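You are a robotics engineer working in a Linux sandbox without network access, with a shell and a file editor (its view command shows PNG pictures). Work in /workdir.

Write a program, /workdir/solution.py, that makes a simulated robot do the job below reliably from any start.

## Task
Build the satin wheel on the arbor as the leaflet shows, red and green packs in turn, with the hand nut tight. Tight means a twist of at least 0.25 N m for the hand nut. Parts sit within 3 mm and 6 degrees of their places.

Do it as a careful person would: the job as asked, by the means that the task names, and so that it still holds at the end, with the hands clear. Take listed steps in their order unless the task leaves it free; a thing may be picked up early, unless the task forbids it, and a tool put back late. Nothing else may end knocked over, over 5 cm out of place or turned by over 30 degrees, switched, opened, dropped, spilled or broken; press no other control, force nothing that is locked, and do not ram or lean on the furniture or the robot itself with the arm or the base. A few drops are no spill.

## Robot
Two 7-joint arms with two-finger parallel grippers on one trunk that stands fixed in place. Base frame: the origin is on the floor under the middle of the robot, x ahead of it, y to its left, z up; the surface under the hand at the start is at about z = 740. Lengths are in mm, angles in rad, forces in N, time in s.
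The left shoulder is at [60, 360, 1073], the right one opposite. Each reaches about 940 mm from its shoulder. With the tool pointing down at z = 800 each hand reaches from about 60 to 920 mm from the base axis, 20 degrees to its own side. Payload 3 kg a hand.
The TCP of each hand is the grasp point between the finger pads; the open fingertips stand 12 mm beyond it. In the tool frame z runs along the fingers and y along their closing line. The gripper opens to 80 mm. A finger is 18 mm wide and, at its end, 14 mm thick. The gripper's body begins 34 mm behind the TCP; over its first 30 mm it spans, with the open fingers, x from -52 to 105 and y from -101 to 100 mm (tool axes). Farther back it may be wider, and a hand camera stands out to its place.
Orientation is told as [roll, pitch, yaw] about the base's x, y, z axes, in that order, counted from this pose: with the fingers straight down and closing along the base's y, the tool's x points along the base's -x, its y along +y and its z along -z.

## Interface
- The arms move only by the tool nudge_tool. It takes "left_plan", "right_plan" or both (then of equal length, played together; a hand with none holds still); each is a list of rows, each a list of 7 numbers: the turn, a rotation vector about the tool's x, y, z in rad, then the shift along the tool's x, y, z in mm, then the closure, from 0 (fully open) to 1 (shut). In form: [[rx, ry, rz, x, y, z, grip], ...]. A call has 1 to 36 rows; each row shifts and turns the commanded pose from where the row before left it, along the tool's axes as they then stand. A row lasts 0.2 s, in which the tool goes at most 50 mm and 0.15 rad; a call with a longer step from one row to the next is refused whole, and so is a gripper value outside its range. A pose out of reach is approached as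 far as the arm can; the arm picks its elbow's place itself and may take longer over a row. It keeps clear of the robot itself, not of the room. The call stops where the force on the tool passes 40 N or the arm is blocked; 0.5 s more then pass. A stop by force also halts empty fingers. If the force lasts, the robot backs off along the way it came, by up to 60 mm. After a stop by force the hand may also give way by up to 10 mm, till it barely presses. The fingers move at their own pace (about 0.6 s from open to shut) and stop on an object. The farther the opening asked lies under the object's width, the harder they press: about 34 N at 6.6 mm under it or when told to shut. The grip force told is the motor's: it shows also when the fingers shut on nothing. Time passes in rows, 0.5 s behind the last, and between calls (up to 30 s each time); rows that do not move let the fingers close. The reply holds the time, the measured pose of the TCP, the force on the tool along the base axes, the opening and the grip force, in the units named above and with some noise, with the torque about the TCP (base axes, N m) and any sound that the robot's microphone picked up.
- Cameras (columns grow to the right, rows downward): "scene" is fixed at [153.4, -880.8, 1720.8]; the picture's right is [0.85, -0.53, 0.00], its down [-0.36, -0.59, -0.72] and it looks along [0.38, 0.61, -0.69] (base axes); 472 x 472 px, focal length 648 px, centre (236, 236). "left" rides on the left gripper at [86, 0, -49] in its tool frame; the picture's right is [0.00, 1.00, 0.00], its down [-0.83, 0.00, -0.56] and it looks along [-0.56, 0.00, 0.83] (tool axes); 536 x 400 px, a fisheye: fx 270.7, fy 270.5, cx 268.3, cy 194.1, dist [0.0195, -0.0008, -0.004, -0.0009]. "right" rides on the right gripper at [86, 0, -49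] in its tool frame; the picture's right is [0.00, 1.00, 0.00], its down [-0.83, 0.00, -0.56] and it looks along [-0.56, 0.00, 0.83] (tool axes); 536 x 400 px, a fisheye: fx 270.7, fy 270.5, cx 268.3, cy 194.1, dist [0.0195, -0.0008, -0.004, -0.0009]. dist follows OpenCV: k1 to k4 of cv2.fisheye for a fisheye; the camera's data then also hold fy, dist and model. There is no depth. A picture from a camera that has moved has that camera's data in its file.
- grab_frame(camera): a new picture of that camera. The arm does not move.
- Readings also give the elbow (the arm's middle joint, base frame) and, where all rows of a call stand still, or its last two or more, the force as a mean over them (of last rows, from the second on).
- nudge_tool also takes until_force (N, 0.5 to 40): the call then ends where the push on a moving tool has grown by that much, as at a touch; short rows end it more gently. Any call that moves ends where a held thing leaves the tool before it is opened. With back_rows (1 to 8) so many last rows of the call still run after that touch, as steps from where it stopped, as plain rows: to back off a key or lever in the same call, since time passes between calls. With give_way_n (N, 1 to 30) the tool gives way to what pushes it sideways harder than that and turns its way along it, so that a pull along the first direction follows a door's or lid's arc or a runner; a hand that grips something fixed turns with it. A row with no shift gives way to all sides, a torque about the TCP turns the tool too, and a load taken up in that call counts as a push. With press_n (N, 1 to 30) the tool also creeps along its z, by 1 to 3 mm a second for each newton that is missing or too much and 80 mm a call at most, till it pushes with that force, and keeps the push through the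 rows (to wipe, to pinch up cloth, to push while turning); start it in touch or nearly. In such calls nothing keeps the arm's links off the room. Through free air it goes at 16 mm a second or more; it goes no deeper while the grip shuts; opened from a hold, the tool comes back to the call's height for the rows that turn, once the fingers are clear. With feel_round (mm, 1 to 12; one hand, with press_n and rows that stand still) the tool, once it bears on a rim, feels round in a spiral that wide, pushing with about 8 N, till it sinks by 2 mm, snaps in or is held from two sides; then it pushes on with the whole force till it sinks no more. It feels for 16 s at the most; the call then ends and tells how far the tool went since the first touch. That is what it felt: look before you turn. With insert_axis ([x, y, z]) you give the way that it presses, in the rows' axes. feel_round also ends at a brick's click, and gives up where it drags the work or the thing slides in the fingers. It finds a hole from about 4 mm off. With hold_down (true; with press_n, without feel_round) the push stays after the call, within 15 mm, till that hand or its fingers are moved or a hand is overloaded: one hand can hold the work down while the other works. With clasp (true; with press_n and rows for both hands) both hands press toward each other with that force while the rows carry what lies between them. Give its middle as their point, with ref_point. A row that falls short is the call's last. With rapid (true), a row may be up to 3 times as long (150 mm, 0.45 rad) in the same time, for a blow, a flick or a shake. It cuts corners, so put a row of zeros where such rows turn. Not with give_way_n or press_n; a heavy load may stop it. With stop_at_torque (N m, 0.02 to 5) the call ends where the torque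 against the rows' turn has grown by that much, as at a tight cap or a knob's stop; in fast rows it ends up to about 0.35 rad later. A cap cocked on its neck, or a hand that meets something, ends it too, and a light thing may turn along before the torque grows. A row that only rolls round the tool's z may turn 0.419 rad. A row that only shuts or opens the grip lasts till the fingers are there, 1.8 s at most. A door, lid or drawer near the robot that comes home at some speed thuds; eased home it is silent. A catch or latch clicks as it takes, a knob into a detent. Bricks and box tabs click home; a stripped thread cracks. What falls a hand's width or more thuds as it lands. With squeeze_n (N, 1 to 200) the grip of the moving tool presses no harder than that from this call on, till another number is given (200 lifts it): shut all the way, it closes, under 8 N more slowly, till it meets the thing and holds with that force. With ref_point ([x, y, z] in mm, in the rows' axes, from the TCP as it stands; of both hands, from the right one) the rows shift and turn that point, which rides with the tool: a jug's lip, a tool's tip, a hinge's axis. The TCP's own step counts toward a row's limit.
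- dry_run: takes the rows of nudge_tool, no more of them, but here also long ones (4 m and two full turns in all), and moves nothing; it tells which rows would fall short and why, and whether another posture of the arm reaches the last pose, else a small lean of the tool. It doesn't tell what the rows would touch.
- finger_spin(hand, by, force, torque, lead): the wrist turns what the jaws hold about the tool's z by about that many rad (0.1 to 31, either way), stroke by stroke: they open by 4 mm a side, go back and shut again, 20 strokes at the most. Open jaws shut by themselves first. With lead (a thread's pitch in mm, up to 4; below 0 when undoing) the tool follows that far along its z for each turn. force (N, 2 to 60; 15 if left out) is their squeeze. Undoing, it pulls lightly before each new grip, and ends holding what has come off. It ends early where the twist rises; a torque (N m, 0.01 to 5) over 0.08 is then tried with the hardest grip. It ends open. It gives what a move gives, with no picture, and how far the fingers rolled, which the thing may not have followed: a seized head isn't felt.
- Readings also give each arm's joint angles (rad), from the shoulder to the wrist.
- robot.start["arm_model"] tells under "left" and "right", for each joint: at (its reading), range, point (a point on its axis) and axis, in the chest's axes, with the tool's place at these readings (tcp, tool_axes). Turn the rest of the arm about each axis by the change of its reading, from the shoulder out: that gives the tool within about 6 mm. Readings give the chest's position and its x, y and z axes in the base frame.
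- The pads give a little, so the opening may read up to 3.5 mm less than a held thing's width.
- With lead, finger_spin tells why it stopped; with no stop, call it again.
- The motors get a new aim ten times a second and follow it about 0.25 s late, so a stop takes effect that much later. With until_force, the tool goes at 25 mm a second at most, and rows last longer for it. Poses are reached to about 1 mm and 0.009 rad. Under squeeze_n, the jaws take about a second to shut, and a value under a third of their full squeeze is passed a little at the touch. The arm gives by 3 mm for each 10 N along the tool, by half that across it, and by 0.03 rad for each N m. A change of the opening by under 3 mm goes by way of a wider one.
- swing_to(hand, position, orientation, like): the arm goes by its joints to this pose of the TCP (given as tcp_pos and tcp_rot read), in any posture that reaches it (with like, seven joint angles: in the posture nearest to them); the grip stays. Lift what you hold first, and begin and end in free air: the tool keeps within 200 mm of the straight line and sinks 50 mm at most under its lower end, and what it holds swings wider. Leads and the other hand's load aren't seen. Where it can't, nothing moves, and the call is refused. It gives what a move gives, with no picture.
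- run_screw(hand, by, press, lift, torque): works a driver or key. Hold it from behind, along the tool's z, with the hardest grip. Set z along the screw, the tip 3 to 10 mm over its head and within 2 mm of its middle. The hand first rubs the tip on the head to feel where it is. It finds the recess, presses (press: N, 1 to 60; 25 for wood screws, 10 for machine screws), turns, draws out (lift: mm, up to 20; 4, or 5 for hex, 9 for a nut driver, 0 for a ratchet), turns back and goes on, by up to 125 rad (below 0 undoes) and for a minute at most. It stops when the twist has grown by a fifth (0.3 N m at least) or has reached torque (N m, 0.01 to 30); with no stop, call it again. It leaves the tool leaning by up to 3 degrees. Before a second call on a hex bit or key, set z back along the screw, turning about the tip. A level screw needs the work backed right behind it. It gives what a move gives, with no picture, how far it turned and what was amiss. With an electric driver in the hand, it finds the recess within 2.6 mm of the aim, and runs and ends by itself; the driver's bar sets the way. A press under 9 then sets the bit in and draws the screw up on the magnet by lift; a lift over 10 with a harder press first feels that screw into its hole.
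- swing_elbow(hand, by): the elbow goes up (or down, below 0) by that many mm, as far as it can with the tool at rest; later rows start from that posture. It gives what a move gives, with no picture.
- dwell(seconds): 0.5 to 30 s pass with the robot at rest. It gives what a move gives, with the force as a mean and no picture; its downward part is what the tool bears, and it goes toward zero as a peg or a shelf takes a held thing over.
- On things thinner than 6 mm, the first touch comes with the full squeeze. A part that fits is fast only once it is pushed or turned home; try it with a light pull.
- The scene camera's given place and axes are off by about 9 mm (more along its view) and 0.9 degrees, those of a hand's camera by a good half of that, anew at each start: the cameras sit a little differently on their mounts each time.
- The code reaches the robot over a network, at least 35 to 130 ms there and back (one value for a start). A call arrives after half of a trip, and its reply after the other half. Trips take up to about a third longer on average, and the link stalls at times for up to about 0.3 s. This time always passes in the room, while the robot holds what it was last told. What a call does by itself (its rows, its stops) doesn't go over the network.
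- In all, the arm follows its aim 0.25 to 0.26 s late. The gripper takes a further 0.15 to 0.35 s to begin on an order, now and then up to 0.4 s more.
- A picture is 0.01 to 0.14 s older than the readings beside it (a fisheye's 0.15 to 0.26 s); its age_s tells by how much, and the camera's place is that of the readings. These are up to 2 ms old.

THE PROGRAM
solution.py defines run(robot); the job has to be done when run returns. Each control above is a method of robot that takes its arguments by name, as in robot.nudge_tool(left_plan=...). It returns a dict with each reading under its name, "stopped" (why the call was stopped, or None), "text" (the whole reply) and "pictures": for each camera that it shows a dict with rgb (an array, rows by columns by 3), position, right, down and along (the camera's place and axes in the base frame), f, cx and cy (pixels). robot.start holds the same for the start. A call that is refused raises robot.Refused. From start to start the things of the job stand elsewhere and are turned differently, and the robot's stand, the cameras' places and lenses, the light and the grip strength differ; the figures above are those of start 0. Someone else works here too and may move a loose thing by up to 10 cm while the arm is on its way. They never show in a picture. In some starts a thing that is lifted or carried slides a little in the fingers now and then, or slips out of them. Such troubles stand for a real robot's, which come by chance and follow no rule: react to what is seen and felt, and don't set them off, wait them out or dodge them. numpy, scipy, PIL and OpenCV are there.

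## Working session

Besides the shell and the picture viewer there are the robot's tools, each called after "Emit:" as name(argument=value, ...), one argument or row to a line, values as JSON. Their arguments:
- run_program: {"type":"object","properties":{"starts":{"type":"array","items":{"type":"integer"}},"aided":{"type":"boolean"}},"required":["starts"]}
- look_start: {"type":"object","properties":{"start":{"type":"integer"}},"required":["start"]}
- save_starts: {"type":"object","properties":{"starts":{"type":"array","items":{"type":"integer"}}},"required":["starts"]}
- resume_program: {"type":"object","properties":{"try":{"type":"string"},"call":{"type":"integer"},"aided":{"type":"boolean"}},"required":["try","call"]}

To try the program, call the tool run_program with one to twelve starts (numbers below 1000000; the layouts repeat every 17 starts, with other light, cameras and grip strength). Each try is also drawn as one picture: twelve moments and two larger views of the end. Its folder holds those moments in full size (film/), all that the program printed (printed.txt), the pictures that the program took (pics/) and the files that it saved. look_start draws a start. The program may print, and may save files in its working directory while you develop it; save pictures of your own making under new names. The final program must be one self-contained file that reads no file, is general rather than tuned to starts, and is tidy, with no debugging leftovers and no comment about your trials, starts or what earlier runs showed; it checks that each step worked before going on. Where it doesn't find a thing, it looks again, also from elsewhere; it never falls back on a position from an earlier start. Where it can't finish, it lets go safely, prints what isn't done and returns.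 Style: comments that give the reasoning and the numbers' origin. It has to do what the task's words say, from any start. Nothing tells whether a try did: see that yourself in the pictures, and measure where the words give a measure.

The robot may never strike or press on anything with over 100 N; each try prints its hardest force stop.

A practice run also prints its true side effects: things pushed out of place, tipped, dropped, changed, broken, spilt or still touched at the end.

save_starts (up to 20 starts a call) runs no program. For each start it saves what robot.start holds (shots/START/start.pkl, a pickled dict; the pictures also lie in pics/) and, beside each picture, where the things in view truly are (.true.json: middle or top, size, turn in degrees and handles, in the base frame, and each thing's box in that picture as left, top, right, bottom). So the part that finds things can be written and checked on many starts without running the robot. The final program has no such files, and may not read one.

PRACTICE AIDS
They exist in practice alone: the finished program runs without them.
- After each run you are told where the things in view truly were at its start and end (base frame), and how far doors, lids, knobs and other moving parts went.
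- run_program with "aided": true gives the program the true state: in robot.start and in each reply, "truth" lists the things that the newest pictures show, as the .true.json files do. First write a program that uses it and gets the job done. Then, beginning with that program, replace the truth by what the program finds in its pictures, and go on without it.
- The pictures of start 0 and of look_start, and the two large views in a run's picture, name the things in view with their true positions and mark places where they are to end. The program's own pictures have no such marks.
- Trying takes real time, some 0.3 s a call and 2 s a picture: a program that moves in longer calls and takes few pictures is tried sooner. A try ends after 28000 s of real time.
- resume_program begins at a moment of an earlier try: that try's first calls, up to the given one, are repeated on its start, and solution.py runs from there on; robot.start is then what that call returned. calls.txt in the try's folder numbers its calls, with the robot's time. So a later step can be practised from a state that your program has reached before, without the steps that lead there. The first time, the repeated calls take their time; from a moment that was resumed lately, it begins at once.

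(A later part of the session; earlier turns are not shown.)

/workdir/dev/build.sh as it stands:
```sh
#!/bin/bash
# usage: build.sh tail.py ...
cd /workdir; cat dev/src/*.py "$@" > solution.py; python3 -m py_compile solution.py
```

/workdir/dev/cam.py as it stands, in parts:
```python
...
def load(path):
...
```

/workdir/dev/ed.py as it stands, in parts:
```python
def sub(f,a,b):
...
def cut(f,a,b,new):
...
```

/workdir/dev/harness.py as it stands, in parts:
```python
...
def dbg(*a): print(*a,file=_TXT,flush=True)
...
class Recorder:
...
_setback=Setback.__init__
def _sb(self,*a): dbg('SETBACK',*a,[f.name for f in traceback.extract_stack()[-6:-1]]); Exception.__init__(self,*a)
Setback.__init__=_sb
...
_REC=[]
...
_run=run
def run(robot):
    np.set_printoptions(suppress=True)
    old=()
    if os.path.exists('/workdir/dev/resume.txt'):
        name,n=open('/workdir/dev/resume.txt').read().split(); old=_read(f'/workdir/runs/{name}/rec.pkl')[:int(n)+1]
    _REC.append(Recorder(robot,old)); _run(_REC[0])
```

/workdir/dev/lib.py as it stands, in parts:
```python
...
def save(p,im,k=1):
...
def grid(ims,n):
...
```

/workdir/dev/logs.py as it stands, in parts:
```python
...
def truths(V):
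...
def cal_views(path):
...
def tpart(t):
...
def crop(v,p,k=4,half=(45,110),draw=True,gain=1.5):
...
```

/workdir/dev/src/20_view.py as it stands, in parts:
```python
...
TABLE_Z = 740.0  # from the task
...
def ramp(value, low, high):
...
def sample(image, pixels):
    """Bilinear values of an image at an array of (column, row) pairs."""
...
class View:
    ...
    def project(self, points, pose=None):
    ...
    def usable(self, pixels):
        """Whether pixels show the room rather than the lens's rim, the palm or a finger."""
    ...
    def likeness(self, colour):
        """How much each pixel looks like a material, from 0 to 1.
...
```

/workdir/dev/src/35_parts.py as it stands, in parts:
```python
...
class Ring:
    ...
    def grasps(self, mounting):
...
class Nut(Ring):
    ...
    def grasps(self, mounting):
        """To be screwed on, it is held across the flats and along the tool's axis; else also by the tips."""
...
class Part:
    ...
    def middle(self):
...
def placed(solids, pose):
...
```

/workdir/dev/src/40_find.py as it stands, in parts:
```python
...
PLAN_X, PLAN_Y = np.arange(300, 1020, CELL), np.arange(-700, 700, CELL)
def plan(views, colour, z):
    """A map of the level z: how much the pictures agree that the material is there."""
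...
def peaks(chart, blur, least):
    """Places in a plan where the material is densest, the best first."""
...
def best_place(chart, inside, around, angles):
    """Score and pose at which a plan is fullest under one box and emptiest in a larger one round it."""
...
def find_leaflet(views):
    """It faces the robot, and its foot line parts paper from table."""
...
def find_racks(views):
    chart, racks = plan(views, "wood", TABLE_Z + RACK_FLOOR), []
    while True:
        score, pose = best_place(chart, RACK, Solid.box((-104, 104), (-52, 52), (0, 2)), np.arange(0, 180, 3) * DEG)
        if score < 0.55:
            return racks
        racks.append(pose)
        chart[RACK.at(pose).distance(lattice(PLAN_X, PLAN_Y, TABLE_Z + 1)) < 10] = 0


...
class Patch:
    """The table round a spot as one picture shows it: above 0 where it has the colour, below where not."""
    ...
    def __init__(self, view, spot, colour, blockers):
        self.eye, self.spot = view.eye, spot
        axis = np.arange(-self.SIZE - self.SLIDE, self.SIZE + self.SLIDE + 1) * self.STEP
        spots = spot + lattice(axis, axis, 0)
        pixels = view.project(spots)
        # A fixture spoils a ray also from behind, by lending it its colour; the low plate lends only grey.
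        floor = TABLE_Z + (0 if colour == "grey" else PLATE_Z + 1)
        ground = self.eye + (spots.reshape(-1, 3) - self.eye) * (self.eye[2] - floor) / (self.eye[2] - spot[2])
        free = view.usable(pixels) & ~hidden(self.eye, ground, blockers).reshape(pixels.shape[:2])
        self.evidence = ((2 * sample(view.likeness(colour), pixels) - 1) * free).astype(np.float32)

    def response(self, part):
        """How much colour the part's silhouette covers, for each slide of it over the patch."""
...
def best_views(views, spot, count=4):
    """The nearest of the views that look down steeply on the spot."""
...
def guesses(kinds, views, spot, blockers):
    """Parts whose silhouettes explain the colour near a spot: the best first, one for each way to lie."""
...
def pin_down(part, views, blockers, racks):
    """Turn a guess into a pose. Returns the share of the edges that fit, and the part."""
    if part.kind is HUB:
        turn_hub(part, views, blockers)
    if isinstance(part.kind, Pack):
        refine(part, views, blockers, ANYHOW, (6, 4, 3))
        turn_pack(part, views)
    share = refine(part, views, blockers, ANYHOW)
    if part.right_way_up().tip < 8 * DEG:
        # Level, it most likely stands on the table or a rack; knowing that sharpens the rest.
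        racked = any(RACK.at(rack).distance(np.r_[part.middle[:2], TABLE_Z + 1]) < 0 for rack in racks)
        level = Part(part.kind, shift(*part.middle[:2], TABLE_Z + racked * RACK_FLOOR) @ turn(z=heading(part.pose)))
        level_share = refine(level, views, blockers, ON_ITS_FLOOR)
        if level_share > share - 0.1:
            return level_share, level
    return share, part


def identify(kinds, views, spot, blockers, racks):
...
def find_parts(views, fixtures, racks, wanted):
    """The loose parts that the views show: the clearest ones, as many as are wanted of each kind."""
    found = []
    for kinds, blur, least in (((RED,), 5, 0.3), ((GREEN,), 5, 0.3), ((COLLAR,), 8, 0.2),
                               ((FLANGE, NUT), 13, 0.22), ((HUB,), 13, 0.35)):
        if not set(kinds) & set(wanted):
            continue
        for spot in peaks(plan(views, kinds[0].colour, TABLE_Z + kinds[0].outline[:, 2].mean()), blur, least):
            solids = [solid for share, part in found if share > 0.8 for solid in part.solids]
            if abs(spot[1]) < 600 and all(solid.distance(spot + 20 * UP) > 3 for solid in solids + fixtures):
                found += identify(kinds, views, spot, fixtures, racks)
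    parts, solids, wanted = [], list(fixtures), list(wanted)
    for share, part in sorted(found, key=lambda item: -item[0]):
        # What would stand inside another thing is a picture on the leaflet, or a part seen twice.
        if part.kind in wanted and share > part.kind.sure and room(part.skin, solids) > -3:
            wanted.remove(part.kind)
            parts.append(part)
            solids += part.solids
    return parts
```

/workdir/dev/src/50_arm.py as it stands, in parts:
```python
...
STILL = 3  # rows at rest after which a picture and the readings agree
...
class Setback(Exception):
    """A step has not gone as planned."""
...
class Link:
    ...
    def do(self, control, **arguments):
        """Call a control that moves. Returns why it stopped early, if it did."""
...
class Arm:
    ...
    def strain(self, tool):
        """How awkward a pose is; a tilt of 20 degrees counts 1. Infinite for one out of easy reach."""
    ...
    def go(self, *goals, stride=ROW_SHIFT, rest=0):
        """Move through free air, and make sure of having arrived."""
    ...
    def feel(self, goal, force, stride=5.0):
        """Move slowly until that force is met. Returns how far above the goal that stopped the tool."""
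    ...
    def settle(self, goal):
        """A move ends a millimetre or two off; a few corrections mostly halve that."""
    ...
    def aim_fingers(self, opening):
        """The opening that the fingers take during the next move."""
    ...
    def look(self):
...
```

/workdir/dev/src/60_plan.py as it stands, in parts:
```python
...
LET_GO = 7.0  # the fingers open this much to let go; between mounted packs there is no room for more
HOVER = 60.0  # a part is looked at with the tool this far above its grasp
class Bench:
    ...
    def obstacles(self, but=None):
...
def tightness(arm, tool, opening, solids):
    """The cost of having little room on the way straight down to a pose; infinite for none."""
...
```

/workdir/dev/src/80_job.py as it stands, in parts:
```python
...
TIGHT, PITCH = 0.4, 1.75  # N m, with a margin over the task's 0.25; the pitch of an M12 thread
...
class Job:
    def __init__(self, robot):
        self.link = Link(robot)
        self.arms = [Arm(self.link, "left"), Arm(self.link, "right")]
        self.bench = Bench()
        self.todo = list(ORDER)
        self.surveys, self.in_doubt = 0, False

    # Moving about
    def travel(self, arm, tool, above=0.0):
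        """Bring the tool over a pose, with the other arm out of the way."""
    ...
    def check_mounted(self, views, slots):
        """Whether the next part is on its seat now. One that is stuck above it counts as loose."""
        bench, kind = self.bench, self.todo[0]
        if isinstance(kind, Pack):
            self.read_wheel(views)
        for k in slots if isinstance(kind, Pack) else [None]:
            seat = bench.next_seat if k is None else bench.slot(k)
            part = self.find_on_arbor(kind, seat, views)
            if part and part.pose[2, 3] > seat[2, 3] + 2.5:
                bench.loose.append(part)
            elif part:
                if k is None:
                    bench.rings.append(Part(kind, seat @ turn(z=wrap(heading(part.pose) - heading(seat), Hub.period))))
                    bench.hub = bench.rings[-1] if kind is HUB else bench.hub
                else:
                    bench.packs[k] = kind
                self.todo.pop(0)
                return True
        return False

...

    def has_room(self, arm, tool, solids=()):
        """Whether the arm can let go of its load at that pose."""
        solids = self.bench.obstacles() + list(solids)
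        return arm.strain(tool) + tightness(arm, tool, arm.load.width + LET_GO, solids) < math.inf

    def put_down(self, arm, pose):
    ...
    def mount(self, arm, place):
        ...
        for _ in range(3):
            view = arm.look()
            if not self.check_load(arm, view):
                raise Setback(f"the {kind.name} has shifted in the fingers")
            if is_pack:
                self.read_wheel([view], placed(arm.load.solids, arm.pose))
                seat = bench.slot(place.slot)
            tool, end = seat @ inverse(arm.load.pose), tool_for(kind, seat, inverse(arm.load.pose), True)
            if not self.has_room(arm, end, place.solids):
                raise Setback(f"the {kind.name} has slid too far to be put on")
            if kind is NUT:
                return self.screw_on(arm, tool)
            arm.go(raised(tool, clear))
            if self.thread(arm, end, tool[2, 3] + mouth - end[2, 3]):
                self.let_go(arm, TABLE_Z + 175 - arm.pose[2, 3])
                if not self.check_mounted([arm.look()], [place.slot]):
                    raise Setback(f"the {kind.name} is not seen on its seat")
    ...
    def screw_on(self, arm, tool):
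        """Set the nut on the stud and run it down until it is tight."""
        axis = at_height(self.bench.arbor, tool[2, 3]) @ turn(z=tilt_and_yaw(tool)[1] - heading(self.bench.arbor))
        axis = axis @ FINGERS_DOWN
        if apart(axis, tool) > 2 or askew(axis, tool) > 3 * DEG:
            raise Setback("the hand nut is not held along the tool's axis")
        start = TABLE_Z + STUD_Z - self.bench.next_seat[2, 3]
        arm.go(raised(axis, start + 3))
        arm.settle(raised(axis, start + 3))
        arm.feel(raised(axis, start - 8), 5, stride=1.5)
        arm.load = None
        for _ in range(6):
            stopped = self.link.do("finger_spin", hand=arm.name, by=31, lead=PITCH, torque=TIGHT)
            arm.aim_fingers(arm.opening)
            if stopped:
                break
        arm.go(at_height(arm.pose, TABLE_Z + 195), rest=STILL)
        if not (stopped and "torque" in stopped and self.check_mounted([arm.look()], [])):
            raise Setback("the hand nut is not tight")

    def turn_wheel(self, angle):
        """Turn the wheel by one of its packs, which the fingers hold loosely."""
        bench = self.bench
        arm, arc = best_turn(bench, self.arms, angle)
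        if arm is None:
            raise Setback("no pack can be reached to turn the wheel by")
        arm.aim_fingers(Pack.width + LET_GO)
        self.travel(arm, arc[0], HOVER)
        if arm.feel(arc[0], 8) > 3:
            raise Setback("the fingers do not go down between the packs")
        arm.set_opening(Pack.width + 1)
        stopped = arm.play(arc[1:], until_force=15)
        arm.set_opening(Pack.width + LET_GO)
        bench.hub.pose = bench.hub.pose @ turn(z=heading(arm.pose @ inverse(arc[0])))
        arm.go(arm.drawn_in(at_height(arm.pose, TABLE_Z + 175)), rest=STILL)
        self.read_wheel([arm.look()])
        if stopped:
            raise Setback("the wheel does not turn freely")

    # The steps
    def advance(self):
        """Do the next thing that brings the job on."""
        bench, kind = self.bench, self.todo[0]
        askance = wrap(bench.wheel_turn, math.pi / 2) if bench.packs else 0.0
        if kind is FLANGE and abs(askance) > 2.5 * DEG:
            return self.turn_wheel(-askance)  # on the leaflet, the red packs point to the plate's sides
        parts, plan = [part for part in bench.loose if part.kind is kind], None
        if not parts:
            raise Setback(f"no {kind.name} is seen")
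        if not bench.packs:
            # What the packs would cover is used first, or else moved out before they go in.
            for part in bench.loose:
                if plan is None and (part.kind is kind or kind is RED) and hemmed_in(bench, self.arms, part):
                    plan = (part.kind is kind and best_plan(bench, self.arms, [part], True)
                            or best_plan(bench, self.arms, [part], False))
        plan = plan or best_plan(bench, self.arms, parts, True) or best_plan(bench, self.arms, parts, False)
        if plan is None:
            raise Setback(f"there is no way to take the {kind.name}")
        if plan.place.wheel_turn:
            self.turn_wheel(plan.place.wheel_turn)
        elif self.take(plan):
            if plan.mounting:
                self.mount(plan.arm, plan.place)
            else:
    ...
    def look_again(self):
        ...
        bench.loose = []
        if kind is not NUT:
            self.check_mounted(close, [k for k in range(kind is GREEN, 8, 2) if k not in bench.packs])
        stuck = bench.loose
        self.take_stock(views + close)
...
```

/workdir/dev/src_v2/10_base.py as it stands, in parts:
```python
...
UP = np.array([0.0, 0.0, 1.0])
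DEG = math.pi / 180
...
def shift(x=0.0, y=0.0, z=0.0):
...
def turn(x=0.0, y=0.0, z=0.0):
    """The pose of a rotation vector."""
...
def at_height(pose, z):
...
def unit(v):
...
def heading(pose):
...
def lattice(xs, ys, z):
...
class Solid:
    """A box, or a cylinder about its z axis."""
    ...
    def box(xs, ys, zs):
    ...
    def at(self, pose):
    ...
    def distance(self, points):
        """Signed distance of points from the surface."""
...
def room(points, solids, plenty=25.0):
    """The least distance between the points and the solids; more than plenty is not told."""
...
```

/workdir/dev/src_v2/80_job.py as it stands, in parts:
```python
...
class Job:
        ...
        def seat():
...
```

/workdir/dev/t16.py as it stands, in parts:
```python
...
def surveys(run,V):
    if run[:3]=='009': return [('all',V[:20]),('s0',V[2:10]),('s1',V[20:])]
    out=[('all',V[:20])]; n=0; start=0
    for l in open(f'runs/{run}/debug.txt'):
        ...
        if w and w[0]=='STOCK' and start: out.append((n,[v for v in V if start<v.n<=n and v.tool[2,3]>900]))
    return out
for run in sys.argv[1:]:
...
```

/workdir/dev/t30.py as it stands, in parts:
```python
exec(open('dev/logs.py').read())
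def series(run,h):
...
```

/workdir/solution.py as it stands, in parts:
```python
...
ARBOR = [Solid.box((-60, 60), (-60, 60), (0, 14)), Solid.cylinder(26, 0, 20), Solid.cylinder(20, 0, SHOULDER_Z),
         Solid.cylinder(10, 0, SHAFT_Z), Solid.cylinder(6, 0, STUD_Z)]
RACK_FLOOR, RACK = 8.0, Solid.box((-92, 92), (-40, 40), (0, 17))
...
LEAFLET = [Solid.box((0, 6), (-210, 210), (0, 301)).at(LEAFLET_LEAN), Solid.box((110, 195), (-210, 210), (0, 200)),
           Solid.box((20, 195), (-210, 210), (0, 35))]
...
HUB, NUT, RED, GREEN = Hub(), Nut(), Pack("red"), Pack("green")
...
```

```bash
cd /workdir && sed -i "s/out=\[('all',V\[:20\])\]; n=0/out=[('all',V[:20 if run<'011' else 26])]; n=0/" dev/t16.py && sed -i "s/    return out$/    return out[:3]/" dev/t16.py && cat dev/lib.py && (timeout 550 python3 dev/t16.py 009_start12 009_start13 009_start15 011_start12 > /tmp/a.txt 2>&1 & timeout 550 python3 dev/t16.py 011_start5 011_start1 011_start10 > /tmp/b.txt 2>&1; wait; cat /tmp/a.txt /tmp/b.txt | cut -c1-420)
```

```text
import glob, json, pickle, sys, time
from PIL import Image
for f in sorted(glob.glob('/workdir/dev/src/*.py')): exec(compile(open(f).read(),f,'exec'))
np.set_printoptions(suppress=True,linewidth=200,precision=3)
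def save(p,im,k=1):
    im=np.clip(im,0,255).astype(np.uint8)
    if k!=1: im=cv2.resize(im,None,fx=k,fy=k,interpolation=cv2.INTER_CUBIC)
    cv2.imwrite(p,np.ascontiguousarray(im[...,::-1]))
def grid(ims,n):
    H=max(i.shape[0] for i in ims); W=max(i.shape[1] for i in ims)
    ims=[np.pad(i,((0,H-i.shape[0]),(0,W-i.shape[1]),(0,0))) for i in ims]
    while len(ims)%n: ims.append(ims[0]*0)
    return np.vstack([np.hstack(ims[i:i+n]) for i in range(0,len(ims),n)])
009_start12
   all 20 2 [] 13s re*87 re*87 gr*90 gr*90 br*74 ha*81 hu*47 hu*46 hu*37
   s0 8 2 [] 9s re*81 re*86 ha*43 hu*46 hu*47 hu*39 hu*39
   s1 12 2 [] 11s re*58 re*61 gr*89 gr*89 ha*38 ha*53 ha*74
009_start13
   all 20 2 [('green pack', [819.0, -204.0, 760.0], array([-2. , -0.7, -0.5]), 0.2, 0.0)] 14s hu*56 hu*49 hu*50
   s0 8 2 [('green pack', [826.0, -4.0, 760.0], array([-1.7,  0.1, -0.5]), -0.6, 0.0), ('green pack', [819.0, -204.0, 760.0], array([-1.8, -0.6, -0.5]), 0.0, 0.0)] 8s hu*51 hu*54
   s1 12 2 [('MISSING', 'green fleece pack', [919.0, -267.0, 760.0])] 13s re*88 re*88 ha*84 fl*47 hu*39 hu*38 hu*50 hu*52 hu*42 hu*43 hu*43 hu*43 hu*47 hu*44 hu*50 hu*51 hu*54 hu*57
009_start15
   all 20 2 [('red pack', [853.0, 357.0, 760.0], array([-1.5,  1.7, -0.5]), 0.6, 0.0)] 12s ha*71 ha*62 hu*47
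   s0 8 2 [('red pack', [853.0, 357.0, 760.0], array([-1.5,  1.7, -0.5]), 0.6, 0.0)] 10s re*88 re*88
   s1 12 2 [('red pack', [853.0, 357.0, 760.0], array([-1.2,  1.9, -0.5]), -0.2, 0.0), ('MISSING', 'red fleece pack', [529.0, 271.0, 760.0]), ('green pack', [904.0, -299.0, 760.0], array([2. , 7.7, 5.4]), 59.7, 61.2), ('EXTRA', 'red pack', array([754., 154., 759.]))] 14s re*75 re*74 re*90 re*84 re*84 re*84 gr79 gr*79 gr*79 ha*67 ha*52 ha*37 fl*87
011_start12
   all 26 2 [] 16s re*90 re*90 ha*79 hu*51
   288 16 2 [] 14s gr*87 gr*87 gr*86 gr*63 hu*51 hu*59 hu*46 hu*42
   347 16 2 [] 16s gr*90 hu*67 hu*59 hu*45 hu*47
011_start5
   all 26 2 [('MISSING', 'green fleece pack', [804.0, -241.0, 760.0]), ('MISSING', 'green fleece pack', [494.0, -253.0, 760.0]), ('brass collar', [665.0, 183.0, 746.0], array([ 0.5,  1.3, -1.9]), 0, 61.9), ('EXTRA', 'green pack', array([ 704., -100.,  759.])), ('EXTRA', 'green pack', array([ 704., -100.,  759.]))] 15s gr*87 gr*87 gr*87 gr*89 gr*89 gr*87 gr*87 gr*87 br*90 hu*38
   218 16 2 [('MISSING', 'green fleece pack', [494.0, -253.0, 760.0]), ('EXTRA', 'green pack', array([ 804., -242.,  759.]))] 13s gr*88 gr*86 gr*86 gr*86 fl*38 hu*42 hu*42 hu*44
   290 16 2 [('green pack', [804.0, -241.0, 760.0], array([-0.5, -1.6, -0.5]), -1.4, 0.0)] 14s gr85 gr*81 gr*81 gr*83 gr83 gr*83 fl*41 hu*41 hu*42 hu*44
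011_start1
   all 26 2 [('MISSING', 'green fleece pack', [875.0, -190.0, 760.0]), ('EXTRA', 'green pack', array([ 653., -435.,  759.]))] 16s gr*88 gr*85 gr*85 gr*85 fl*46 ha*82 hu*43 hu*71 hu*65 hu*38 hu*36 hu*55 hu*51 hu*46 hu*48 hu*43
   217 16 2 [('MISSING', 'green fleece pack', [875.0, -190.0, 760.0]), ('EXTRA', 'green pack', array([ 844., -312.,  759.]))] 14s gr*86 gr*86 gr*86 gr*86 ha*57 ha*36 ha*36 hu*39 hu*41 hu*40 hu*42 hu*44 hu*46 hu*41 hu*37 hu*60
   311 16 2 [('MISSING', 'green fleece pack', [875.0, -190.0, 760.0]), ('EXTRA', 'green pack', array([ 844., -312.,  759.]))] 16s gr*85 ha*55 ha*75 hu*45 hu*45 hu*39 hu*43 hu*38 hu*46 hu*46 hu*40 hu*42 hu*52 hu*52 hu*54 hu*46 hu*39
011_start10
   all 26 1 [('MISSING', 'red fleece pack', [717.0, 317.0, 760.0]), ('EXTRA', 'red pack', array([722., 223., 759.]))] 14s re*90 re*88 re*88 re*88 ha*71 ha*78 hu*43 hu*53
   228 16 1 [] 14s gr*90 gr*90 ha*75 ha*76 hu*46 hu*57 hu*52 hu*55
   335 16 2 [] 15s ha*68 ha*60 fl*40 hu*43 hu*53
```

```bash
cd /workdir && cat > /tmp/e.py <<'EOF'
exec(open('/workdir/dev/ed.py').read())
sub('40_find.py','''        if level_share > share - 0.1:
            return level_share, level
    return share, part
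''','''        if level_share > share - 0.1:
            return level_share, level
    # Few things lie aslant, and none sinks into the table.
    return share - 0.05 - 0.5 * ramp(TABLE_Z - part.lowest, 3, 8), part
''')
sub('40_find.py','''        if part.kind in wanted and share > part.kind.sure and room(part.skin, solids) > -3:
''','''        alone = room(part.skin, solids) > -3 and room(part.middle[None], solids) > 0
        if part.kind in wanted and share > part.kind.sure and alone:
''')
EOF
python3 /tmp/e.py; cat dev/ed.py
(timeout 550 python3 dev/t16.py 009_start15 011_start1 > /tmp/a.txt 2>&1 & timeout 550 python3 dev/t16.py 011_start5 011_start10 > /tmp/b.txt 2>&1; wait; cat /tmp/a.txt /tmp/b.txt | cut -c1-300); grep STOCK runs/011_start10/debug.txt | cut -c1-500 | head -3
```

```text
def sub(f,a,b):
    p='/workdir/dev/src/'+f; s=open(p).read(); assert s.count(a)==1,(f,a,s.count(a)); open(p,'w').write(s.replace(a,b))
def cut(f,a,b,new):
    p='/workdir/dev/src/'+f; s=open(p).read(); assert s.count(a)==1,(f,a,s.count(a)); i=s.index(a); j=s.index(b,i+1) if b else len(s); open(p,'w').write(s[:i]+new+s[j:])
009_start15
   all 20 2 [('red pack', [853.0, 357.0, 760.0], array([-1.5,  1.7, -0.5]), 0.6, 0.0)] 13s ha*40 ha*43 hu*47
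   s0 8 2 [('red pack', [853.0, 357.0, 760.0], array([-1.5,  1.7, -0.5]), 0.6, 0.0)] 9s re*88 re*88 gr*89 gr*89
   s1 12 2 [('red pack', [853.0, 357.0, 760.0], array([-1.2,  1.9, -0.5]), -0.2, 0.0)] 15s re*90 re*90 re84 re*84 re*84 gr74 gr*74 gr*74 gr*88 ha*44 fl*87
011_start1
   all 26 2 [] 17s gr*88 gr*88 gr85 gr*85 gr*85 fl*41 ha*45 hu*43 hu*66 hu*65 hu*38 hu*50 hu*42 hu*41
   217 16 2 [] 15s gr*86 gr*86 gr*86 gr*86 ha*36 hu*39 hu*41 hu*44 hu*46 hu*41 hu*37 hu*55
   311 16 2 [('MISSING', 'green fleece pack', [875.0, -190.0, 760.0])] 14s gr*85 gr*85 ha*42 hu*45 hu*45 hu*39 hu*43 hu*38 hu*46 hu*46 hu*40 hu*42 hu*47 hu*42 hu*54 hu*46 hu*39
011_start5
   all 26 2 [] 16s gr*87 gr*87 gr*89 gr*89 gr*90 gr*90 gr*87 gr*87 br*90 br*37
   218 16 2 [] 14s gr*88 gr*88 gr*86 gr*86 hu*42 hu*37 hu*39
   290 16 2 [('green pack', [804.0, -241.0, 760.0], array([-0.5, -1.6, -0.5]), -1.4, 0.0)] 14s gr85 gr*81 gr*81 gr*83 gr83 gr*83 fl*36 hu*42 hu*39
011_start10
   all 26 1 [] 15s re*90 re*90 re*88 re*88 gr*85 gr*85 ha*45 ha*47 hu*43 hu*48
   228 16 1 [] 12s gr85 gr*85 gr*85 ha*45 hu*46 hu*57 hu*55
   335 16 2 [] 14s hu*38 hu*53
STOCK [('fla', 626, -90, 745, 0), ('gre', 432, -86, 759, 0), ('fla', 524, 217, 745, 0), ('red', 822, 156, 759, 0), ('red', 571, 452, 759, 0), ('hub', 484, -11, 760, 0), ('gre', 566, -427, 759, 0), ('gre', 733, -432, 759, 0), ('bra', 733, -96, 746, 0), ('han', 811, -341, 753, 0), ('red', 722, 223, 759, 0), ('gre', 638, -304, 767, 1), ('red', 717, 318, 759, 0)] racks 1
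STOCK [('fla', 626, -90, 745, 0), ('gre', 432, -86, 759, 0), ('red', 572, 452, 759, 0), ('red', 822, 156, 759, 0), ('gre', 566, -427, 759, 0), ('han', 811, -341, 753, 0), ('red', 724, 225, 760, 0), ('gre', 733, -432, 759, 0), ('red', 717, 318, 759, 0), ('bra', 733, -96, 746, 0), ('gre', 638, -304, 767, 0)] racks 1
STOCK [('fla', 626, -89, 745, 0), ('gre', 431, -86, 759, 0), ('gre', 566, -427, 759, 0), ('red', 571, 452, 759, 0), ('red', 822, 156, 759, 0), ('gre', 733, -432, 759, 0), ('red', 717, 319, 759, 0), ('gre', 638, -304, 767, 0), ('han', 811, -341, 753, 0), ('bra', 733, -96, 746, 0)] racks 2
```

```bash
cd /workdir && cat > /tmp/t.py <<'EOF'
exec(open('dev/logs.py').read())
V,arms,P,out=cal_views('runs/011_start10'); W=V[:26]
chart=plan(W,'wood',TABLE_Z+RACK_FLOOR)
print([ (t['name'],t['centre'],t['yaw']) for t in truths(W) if 'rack' in t['name']])
c=chart.copy()
for _ in range(3):
    score,pose=best_place(c,RACK,Solid.box((-104,104),(-52,52),(0,2)),np.arange(0,180,3)*DEG); print(score,pose[:3,3],heading(pose)/DEG)
    c[RACK.at(pose).distance(lattice(PLAN_X,PLAN_Y,TABLE_Z+1))<10]=0
a=np.repeat(chart[::-1,::-1,None],3,2)*255
V1,arms,P,out=cal_views('runs/011_start1')
W1=[v for v in V1 if 217<v.n<=311 and v.tool[2,3]>900][-16:]
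b=np.repeat(plan(W1,'green',760)[::-1,::-1,None],3,2)*255
print([ (v.n,v.tool[:3,3].round()) for v in W1])
print([(v.n,round(unit(v.eye-np.array([875,-190,760]))[2],2),bool(v.usable(v.project(np.array([875,-190,760.]))))) for v in W1])
print(peaks(plan(W1,'green',760),5,0.1))
save('/tmp/p.png',np.vstack([a,b]),2)
EOF
python3 /tmp/t.py
```

```text
[('pack rack', [635.0, 340.0, 748.0], -90.0), ('pack rack', [649.0, -244.0, 748.0], -64.0)]
0.7094904 [636. 338. 740.] 90.0
0.5170558 [ 648. -241.  740.] 114.0
0.04453261 [678. -61. 740.] 135.0
[(253, array([ 459.,  100., 1010.])), (257, array([ 660.,   39., 1011.])), (260, array([ 739.,  221., 1011.])), (263, array([ 699.,  339., 1009.])), (266, array([ 701.,  341., 1011.])), (270, array([ 660.,  460., 1010.])), (274, array([ 419.,  399., 1009.])), (280, array([ 460., -100., 1010.])), (283, array([ 660.,  -40., 1011.])), (286, array([ 740., -220., 1010.])), (290, array([ 700., -340., 1010.])), (294, array([ 701., -340., 1011.])), (298, array([ 661., -460., 1010.])), (301, array([ 420., -400., 1010.])), (307, array([769.,  30., 915.])), (311, array([770.,  30., 915.]))]
[(253, np.float64(0.45), True), (257, np.float64(0.63), True), (260, np.float64(0.54), True), (263, np.float64(0.48), False), (266, np.float64(0.43), False), (270, np.float64(0.38), True), (274, np.float64(0.34), True), (280, np.float64(0.52), True), (283, np.float64(0.81), False), (286, np.float64(0.8), True), (290, np.float64(0.72), True), (294, np.float64(0.72), True), (298, np.float64(0.62), True), (301, np.float64(0.45), True), (307, np.float64(0.75), False), (311, np.float64(0.55), True)]
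[array([ 630., -181.,  740.]), array([ 660., -424.,  740.]), array([ 858., -304.,  740.]), array([ 888., -178.,  740.]), array([1017.,  107.,  740.]), array([1011.,   71.,  740.]), array([996.,  41., 740.]), array([1017.,   11.,  740.]), array([720., 692., 740.]), array([ 969., -127.,  740.]), array([657., 683., 740.]), array([843., 671., 740.]), array([696., 689., 740.])]
```

View /tmp/p.png

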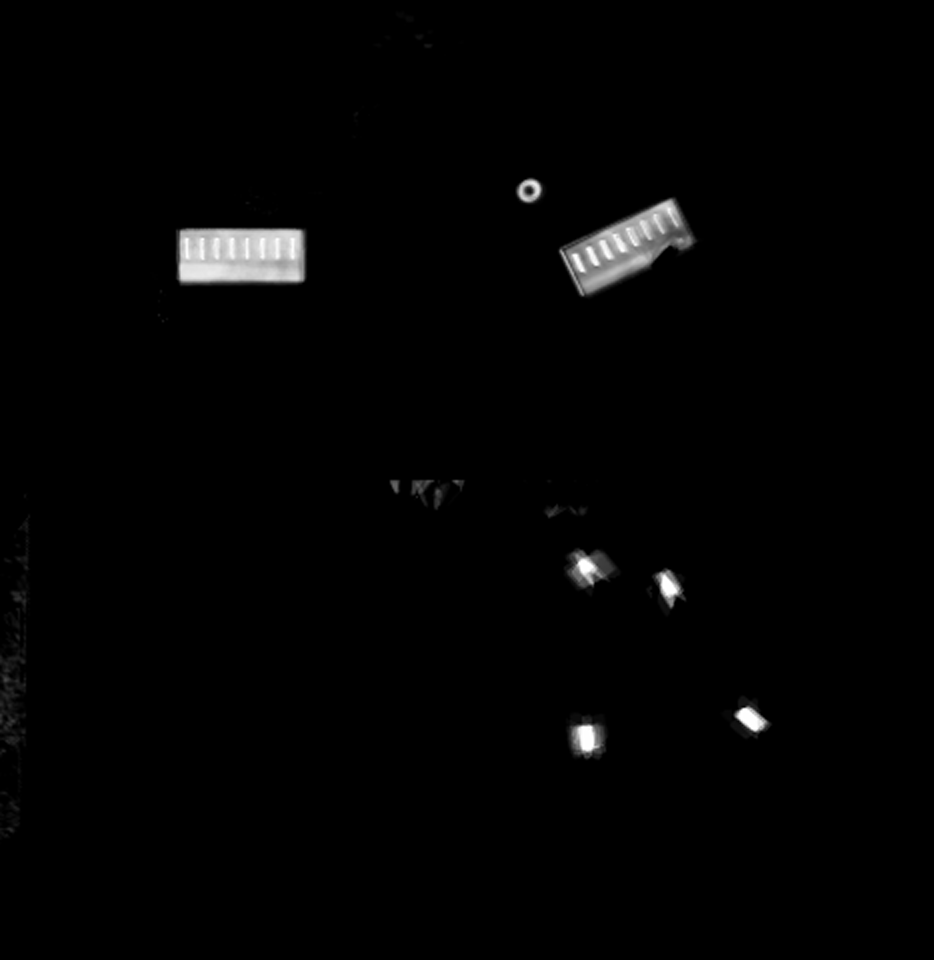

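```bash
cd /workdir && sed -i 's/if score < 0.55:/if score < 0.3:/' dev/src/40_find.py && cat > /tmp/t.py <<'EOF'
exec(open('dev/logs.py').read())
V1,arms,P,out=cal_views('runs/011_start1')
W1=[v for v in V1 if 217<v.n<=311 and v.tool[2,3]>900][-16:]
L=find_leaflet(V1[:26]); fx=placed(ARBOR,P)+placed(LEAFLET,L)
spot=np.array([888,-178,740.])
print(P[:3,3],L[:3,3],heading(L)/DEG,[ (t['centre'],t['yaw'],t['tilt']) for t in truths(W1) if 'green' in t['name']])
vs=best_views(W1,spot+20*UP); print([v.n for v in vs])
ims=[]
for g in guesses((GREEN,),vs,spot,fx)[:5]:
    print('guess',g.middle.round(),round(heading(g.pose)/DEG),round(g.tip/DEG))
    s,p=pin_down(g,vs,fx,[]); print('   ',s,p.middle.round(),round(heading(p.pose)/DEG),round(p.tip/DEG))
t=tpart([t for t in truths(W1) if 'green' in t['name'] and t['centre'][0]>870][0])
for v in vs: ims.append(crop(v,t,4,(45,45)))
save('/tmp/p.png',grid(ims,4))
EOF
python3 /tmp/t.py
```

```text
[769.977  29.945 740.   ] [951. -46. 740.] 2.0 [([640.0, -180.0, 760.0], -172.0, 0), ([845.0, -311.0, 760.0], 32.0, 0), ([654.0, -434.0, 760.0], 50.0, 0), ([875.0, -190.0, 760.0], 40.0, 0)]
[286, 290, 294]
```

```bash
cd /workdir && cat >> /tmp/t.py <<'EOF'
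ps=[Patch(v,spot+UP*19.5,'green',fx) for v in vs]
save('/tmp/p.png',np.vstack([grid(ims,3),grid([cv2.resize(np.repeat((p.evidence[::-1,::-1,None]+1)*127,3,2),(360,360)) for p in ps],3)]))
print(sum(p.response(Part(GREEN,shift(*spot)@turn(z=45*DEG))) for p in ps).max())
EOF
python3 /tmp/t.py
```

```text
[769.977  29.945 740.   ] [951. -46. 740.] 2.0 [([640.0, -180.0, 760.0], -172.0, 0), ([845.0, -311.0, 760.0], 32.0, 0), ([654.0, -434.0, 760.0], 50.0, 0), ([875.0, -190.0, 760.0], 40.0, 0)]
[286, 290, 294]
-175.11089
```

View /tmp/p.png

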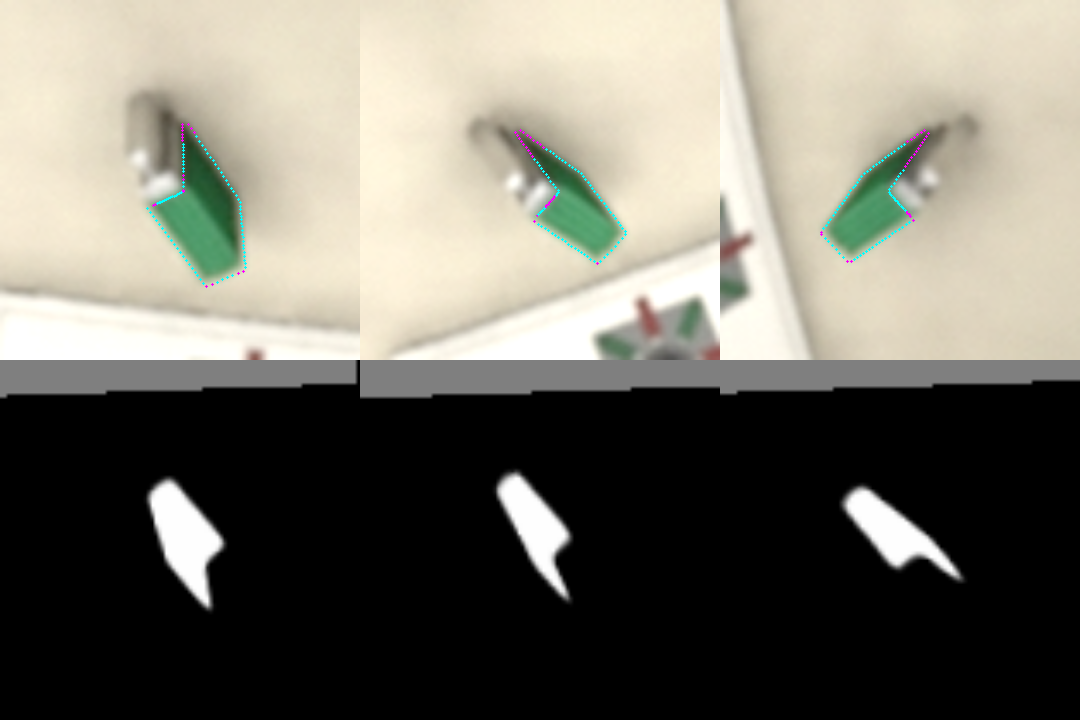

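```bash
cd /workdir && cat > /tmp/e.py <<'EOF'
exec(open('/workdir/dev/ed.py').read())
sub('40_find.py','''        self.evidence = ((2 * sample(view.likeness(colour), pixels) - 1) * free).astype(np.float32)
''','''        # Missing colour counts for less than present colour, as a pack's foot can hide half of its fleece.
        self.evidence = ((sample(view.likeness(colour), pixels) - 0.33) * free).astype(np.float32)
''')
EOF
python3 /tmp/e.py
(timeout 570 python3 dev/t16.py 009_start15 011_start1 009_start12 009_start13 > /tmp/a.txt 2>&1 & timeout 570 python3 dev/t16.py 011_start5 011_start10 011_start12 010_start5 > /tmp/b.txt 2>&1; wait; cat /tmp/a.txt /tmp/b.txt | sed 's/hu\*[0-6][0-9] *//g; s/\(gr\|re\)\*[89][0-9] *//g' | cut -c1-300)
```

```text
009_start15
   all 20 2 [('red pack', [853.0, 357.0, 760.0], array([-1.5,  1.7, -0.5]), 0.6, 0.0)] 11s 
   s0 8 2 [('red pack', [853.0, 357.0, 760.0], array([-1.5,  1.7, -0.5]), 0.6, 0.0)] 9s 
   s1 12 2 [('red pack', [853.0, 357.0, 760.0], array([-1.2,  1.9, -0.5]), -0.2, 0.0)] 12s re84 gr*73 gr*74 gr75 fl*87
011_start1
   all 26 2 [] 14s gr85 fl*41 ha*45 
   217 16 2 [] 13s fl*88 ha*36 
   311 16 2 [] 15s gr81 
009_start12
   all 20 2 [] 12s gr85 br*85 ha*54 
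   s0 8 2 [] 7s re*66 re82 
   s1 12 2 [] 13s fl*89 
009_start13
   all 20 2 [('green pack', [819.0, -204.0, 760.0], array([-2. , -0.7, -0.5]), 0.2, 0.0)] 12s br*37 
   s0 8 2 [('green pack', [826.0, -4.0, 760.0], array([-1.7,  0.1, -0.5]), -0.6, 0.0), ('green pack', [819.0, -204.0, 760.0], array([-1.8, -0.6, -0.5]), 0.0, 0.0)] 8s br*36 
   s1 12 2 [('MISSING', 'green fleece pack', [919.0, -267.0, 760.0])] 14s fl*42 
011_start5
   all 26 2 [] 15s br*37 br*90 
   218 16 2 [] 11s fl*45 
   290 16 2 [('green pack', [804.0, -241.0, 760.0], array([-0.5, -1.6, -0.5]), -1.4, 0.0)] 12s gr85 gr83 fl*36 
011_start10
   all 26 2 [] 13s ha*46 
   228 16 2 [] 12s ha*45 fl*47 
   335 16 2 [] 12s fl*37 
011_start12
   all 26 2 [] 14s ha*43 
   288 16 2 [] 12s gr82 
   347 16 2 [] 12s 
010_start5
   all 20 2 [('red pack', [592.0, 494.0, 760.0], array([-1.9,  0.6, -0.5]), 0.4, 0.0)] 13s gr85 br*90 br*37 
   116 10 2 [('red pack', [592.0, 494.0, 760.0], array([-1.8,  0.9, -0.5]), 1.1, 0.0)] 8s gr85 
   283 10 2 [] 13s 
```

```bash
cd /workdir && sed 's/    return out\[:3\]/    return out[-2:]/' dev/t16.py > /tmp/t16b.py && timeout 500 python3 /tmp/t16b.py 011_start5 | sed 's/hu\*[0-6][0-9] *//g; s/\(gr\|re\)\*[89][0-9] *//g' | cut -c1-400
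```

```text
011_start5
   1183 16 2 [('hand nut', [570.0, -241.0, 753.0], array([ 0.1,  0.1, -0.8]), -2.9, -178.3)] 15s ha80 ha*80 
   1236 16 2 [('hand nut', [570.0, -241.0, 753.0], array([ 0.2, -0.5, -0.3]), -2.4, -178.3)] 14s ha*37 fl*40 ha80 ha*80 
```

```bash
cd /workdir && cat > /tmp/e.py <<'EOF'
exec(open('/workdir/dev/ed.py').read())
sub('80_job.py','''    def has_room(self, arm, tool, solids=()):
        """Whether the arm can let go of its load at that pose."""
        solids = self.bench.obstacles() + list(solids)
        return arm.strain(tool) + tightness(arm, tool, arm.load.width + LET_GO, solids) < math.inf
''','''    def has_room(self, arm, tool):
        """Whether the arm can let go of its load at that pose."""
        return arm.strain(tool) + tightness(arm, tool, arm.load.width + LET_GO, self.bench.obstacles()) < math.inf
''')
sub('80_job.py','''self.has_room(arm, end, place.solids)''','''self.has_room(arm, end)''')
sub('80_job.py','''        self.surveys, self.in_doubt = 0, False
''','''        self.surveys, self.in_doubt, self.twisted = 0, False, False
''')
sub('80_job.py','''        """Whether the next part is on its seat now. One that is stuck above it counts as loose."""
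''','''        """Whether the next part is on its seat now. One stuck above it, or a slack nut, counts as loose."""
''')
sub('80_job.py','''            if part and part.pose[2, 3] > seat[2, 3] + 2.5:
''','''            if part and (part.pose[2, 3] > seat[2, 3] + 2.5 or kind is NUT and not self.twisted):
''')
cut('80_job.py','''        arm.load = None
        for _ in range(6):''','''    def turn_wheel''','''        arm.load = None
        self.run_down(arm)

    def run_down(self, arm):
        """Spin the nut that is between the fingers until the twist is reached, and see that it sits."""
        for _ in range(6):  # 10 turns are needed, and a call makes nearly 5
            stopped = self.link.do("finger_spin", hand=arm.name, by=31, lead=PITCH, torque=TIGHT)
            arm.aim_fingers(arm.opening)
            if stopped:
                break
        self.twisted = "torque" in (stopped or "")
        arm.go(at_height(arm.pose, TABLE_Z + 195), rest=STILL)
        if not self.check_mounted([arm.look()], []):
            raise Setback("the hand nut is not tight")

    def tighten(self, nut):
        """Take a nut that is on the stud already, and go on with it."""
        axis = at_height(self.bench.arbor, nut.pose[2, 3]) @ turn(z=heading(nut.pose) - heading(self.bench.arbor))
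        arm, tool = min(((arm, axis @ grasp.pose) for arm in self.arms for grasp in NUT.grasps(True)),
                        key=lambda way: way[0].strain(way[1]))
        arm.aim_fingers(NUT.width + 20)
        self.travel(arm, tool, HOVER)
        if arm.feel(tool, 10) > 3:
            raise Setback("something is in the way to the hand nut")
        arm.settle(tool)
        self.bench.loose.remove(nut)
        self.run_down(arm)

''')
sub('80_job.py','''            raise Setback(f"no {kind.name} is seen")
''','''            raise Setback(f"no {kind.name} is seen")
        if kind is NUT and np.linalg.norm(parts[0].middle[:2] - bench.arbor[:2, 3]) < 2:
            return self.tighten(parts[0])
''')
sub('80_job.py','''        if kind is not NUT:
            self.check_mounted(close, [k for k in range(kind is GREEN, 8, 2) if k not in bench.packs])
''','''        self.check_mounted(close, [k for k in range(kind is GREEN, 8, 2) if k not in bench.packs])
''')
EOF
python3 /tmp/e.py
python3 - <<'EOF'
p='/workdir/dev/harness.py'; s=open(p).read()
s=s.replace('''def _sb(self,*a): dbg('SETBACK',*a,[f.name for f in traceback.extract_stack()[-6:-1]]); Exception.__init__(self,*a)''','''class Quit(Exception): pass
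_SB=[]
def _sb(self,*a):
    dbg('SETBACK',*a,[f.name for f in traceback.extract_stack()[-6:-1]]); Exception.__init__(self,*a); _SB.append((a,len(_JOB[0].todo)))
    if len(_SB)>=4 and len(set(_SB[-4:]))==1 or sum(s[1]==_SB[-1][1] for s in _SB)>6: raise Quit(a)
_JOB=[]; _ji=Job.__init__
def _j(self,r): _JOB.append(self); _ji(self,r)
Job.__init__=_j''')
s=s.replace('''_REC.append(Recorder(robot,old)); _run(_REC[0])''','''_REC.append(Recorder(robot,old))
    try: _run(_REC[0])
    except Quit as q: print('harness quit',q)
    print('cpu',round(time.process_time()),'calls',_REC[0].n)''')
open(p,'w').write(s)
EOF
dev/build.sh dev/harness.py
```

```text
(no output)
```

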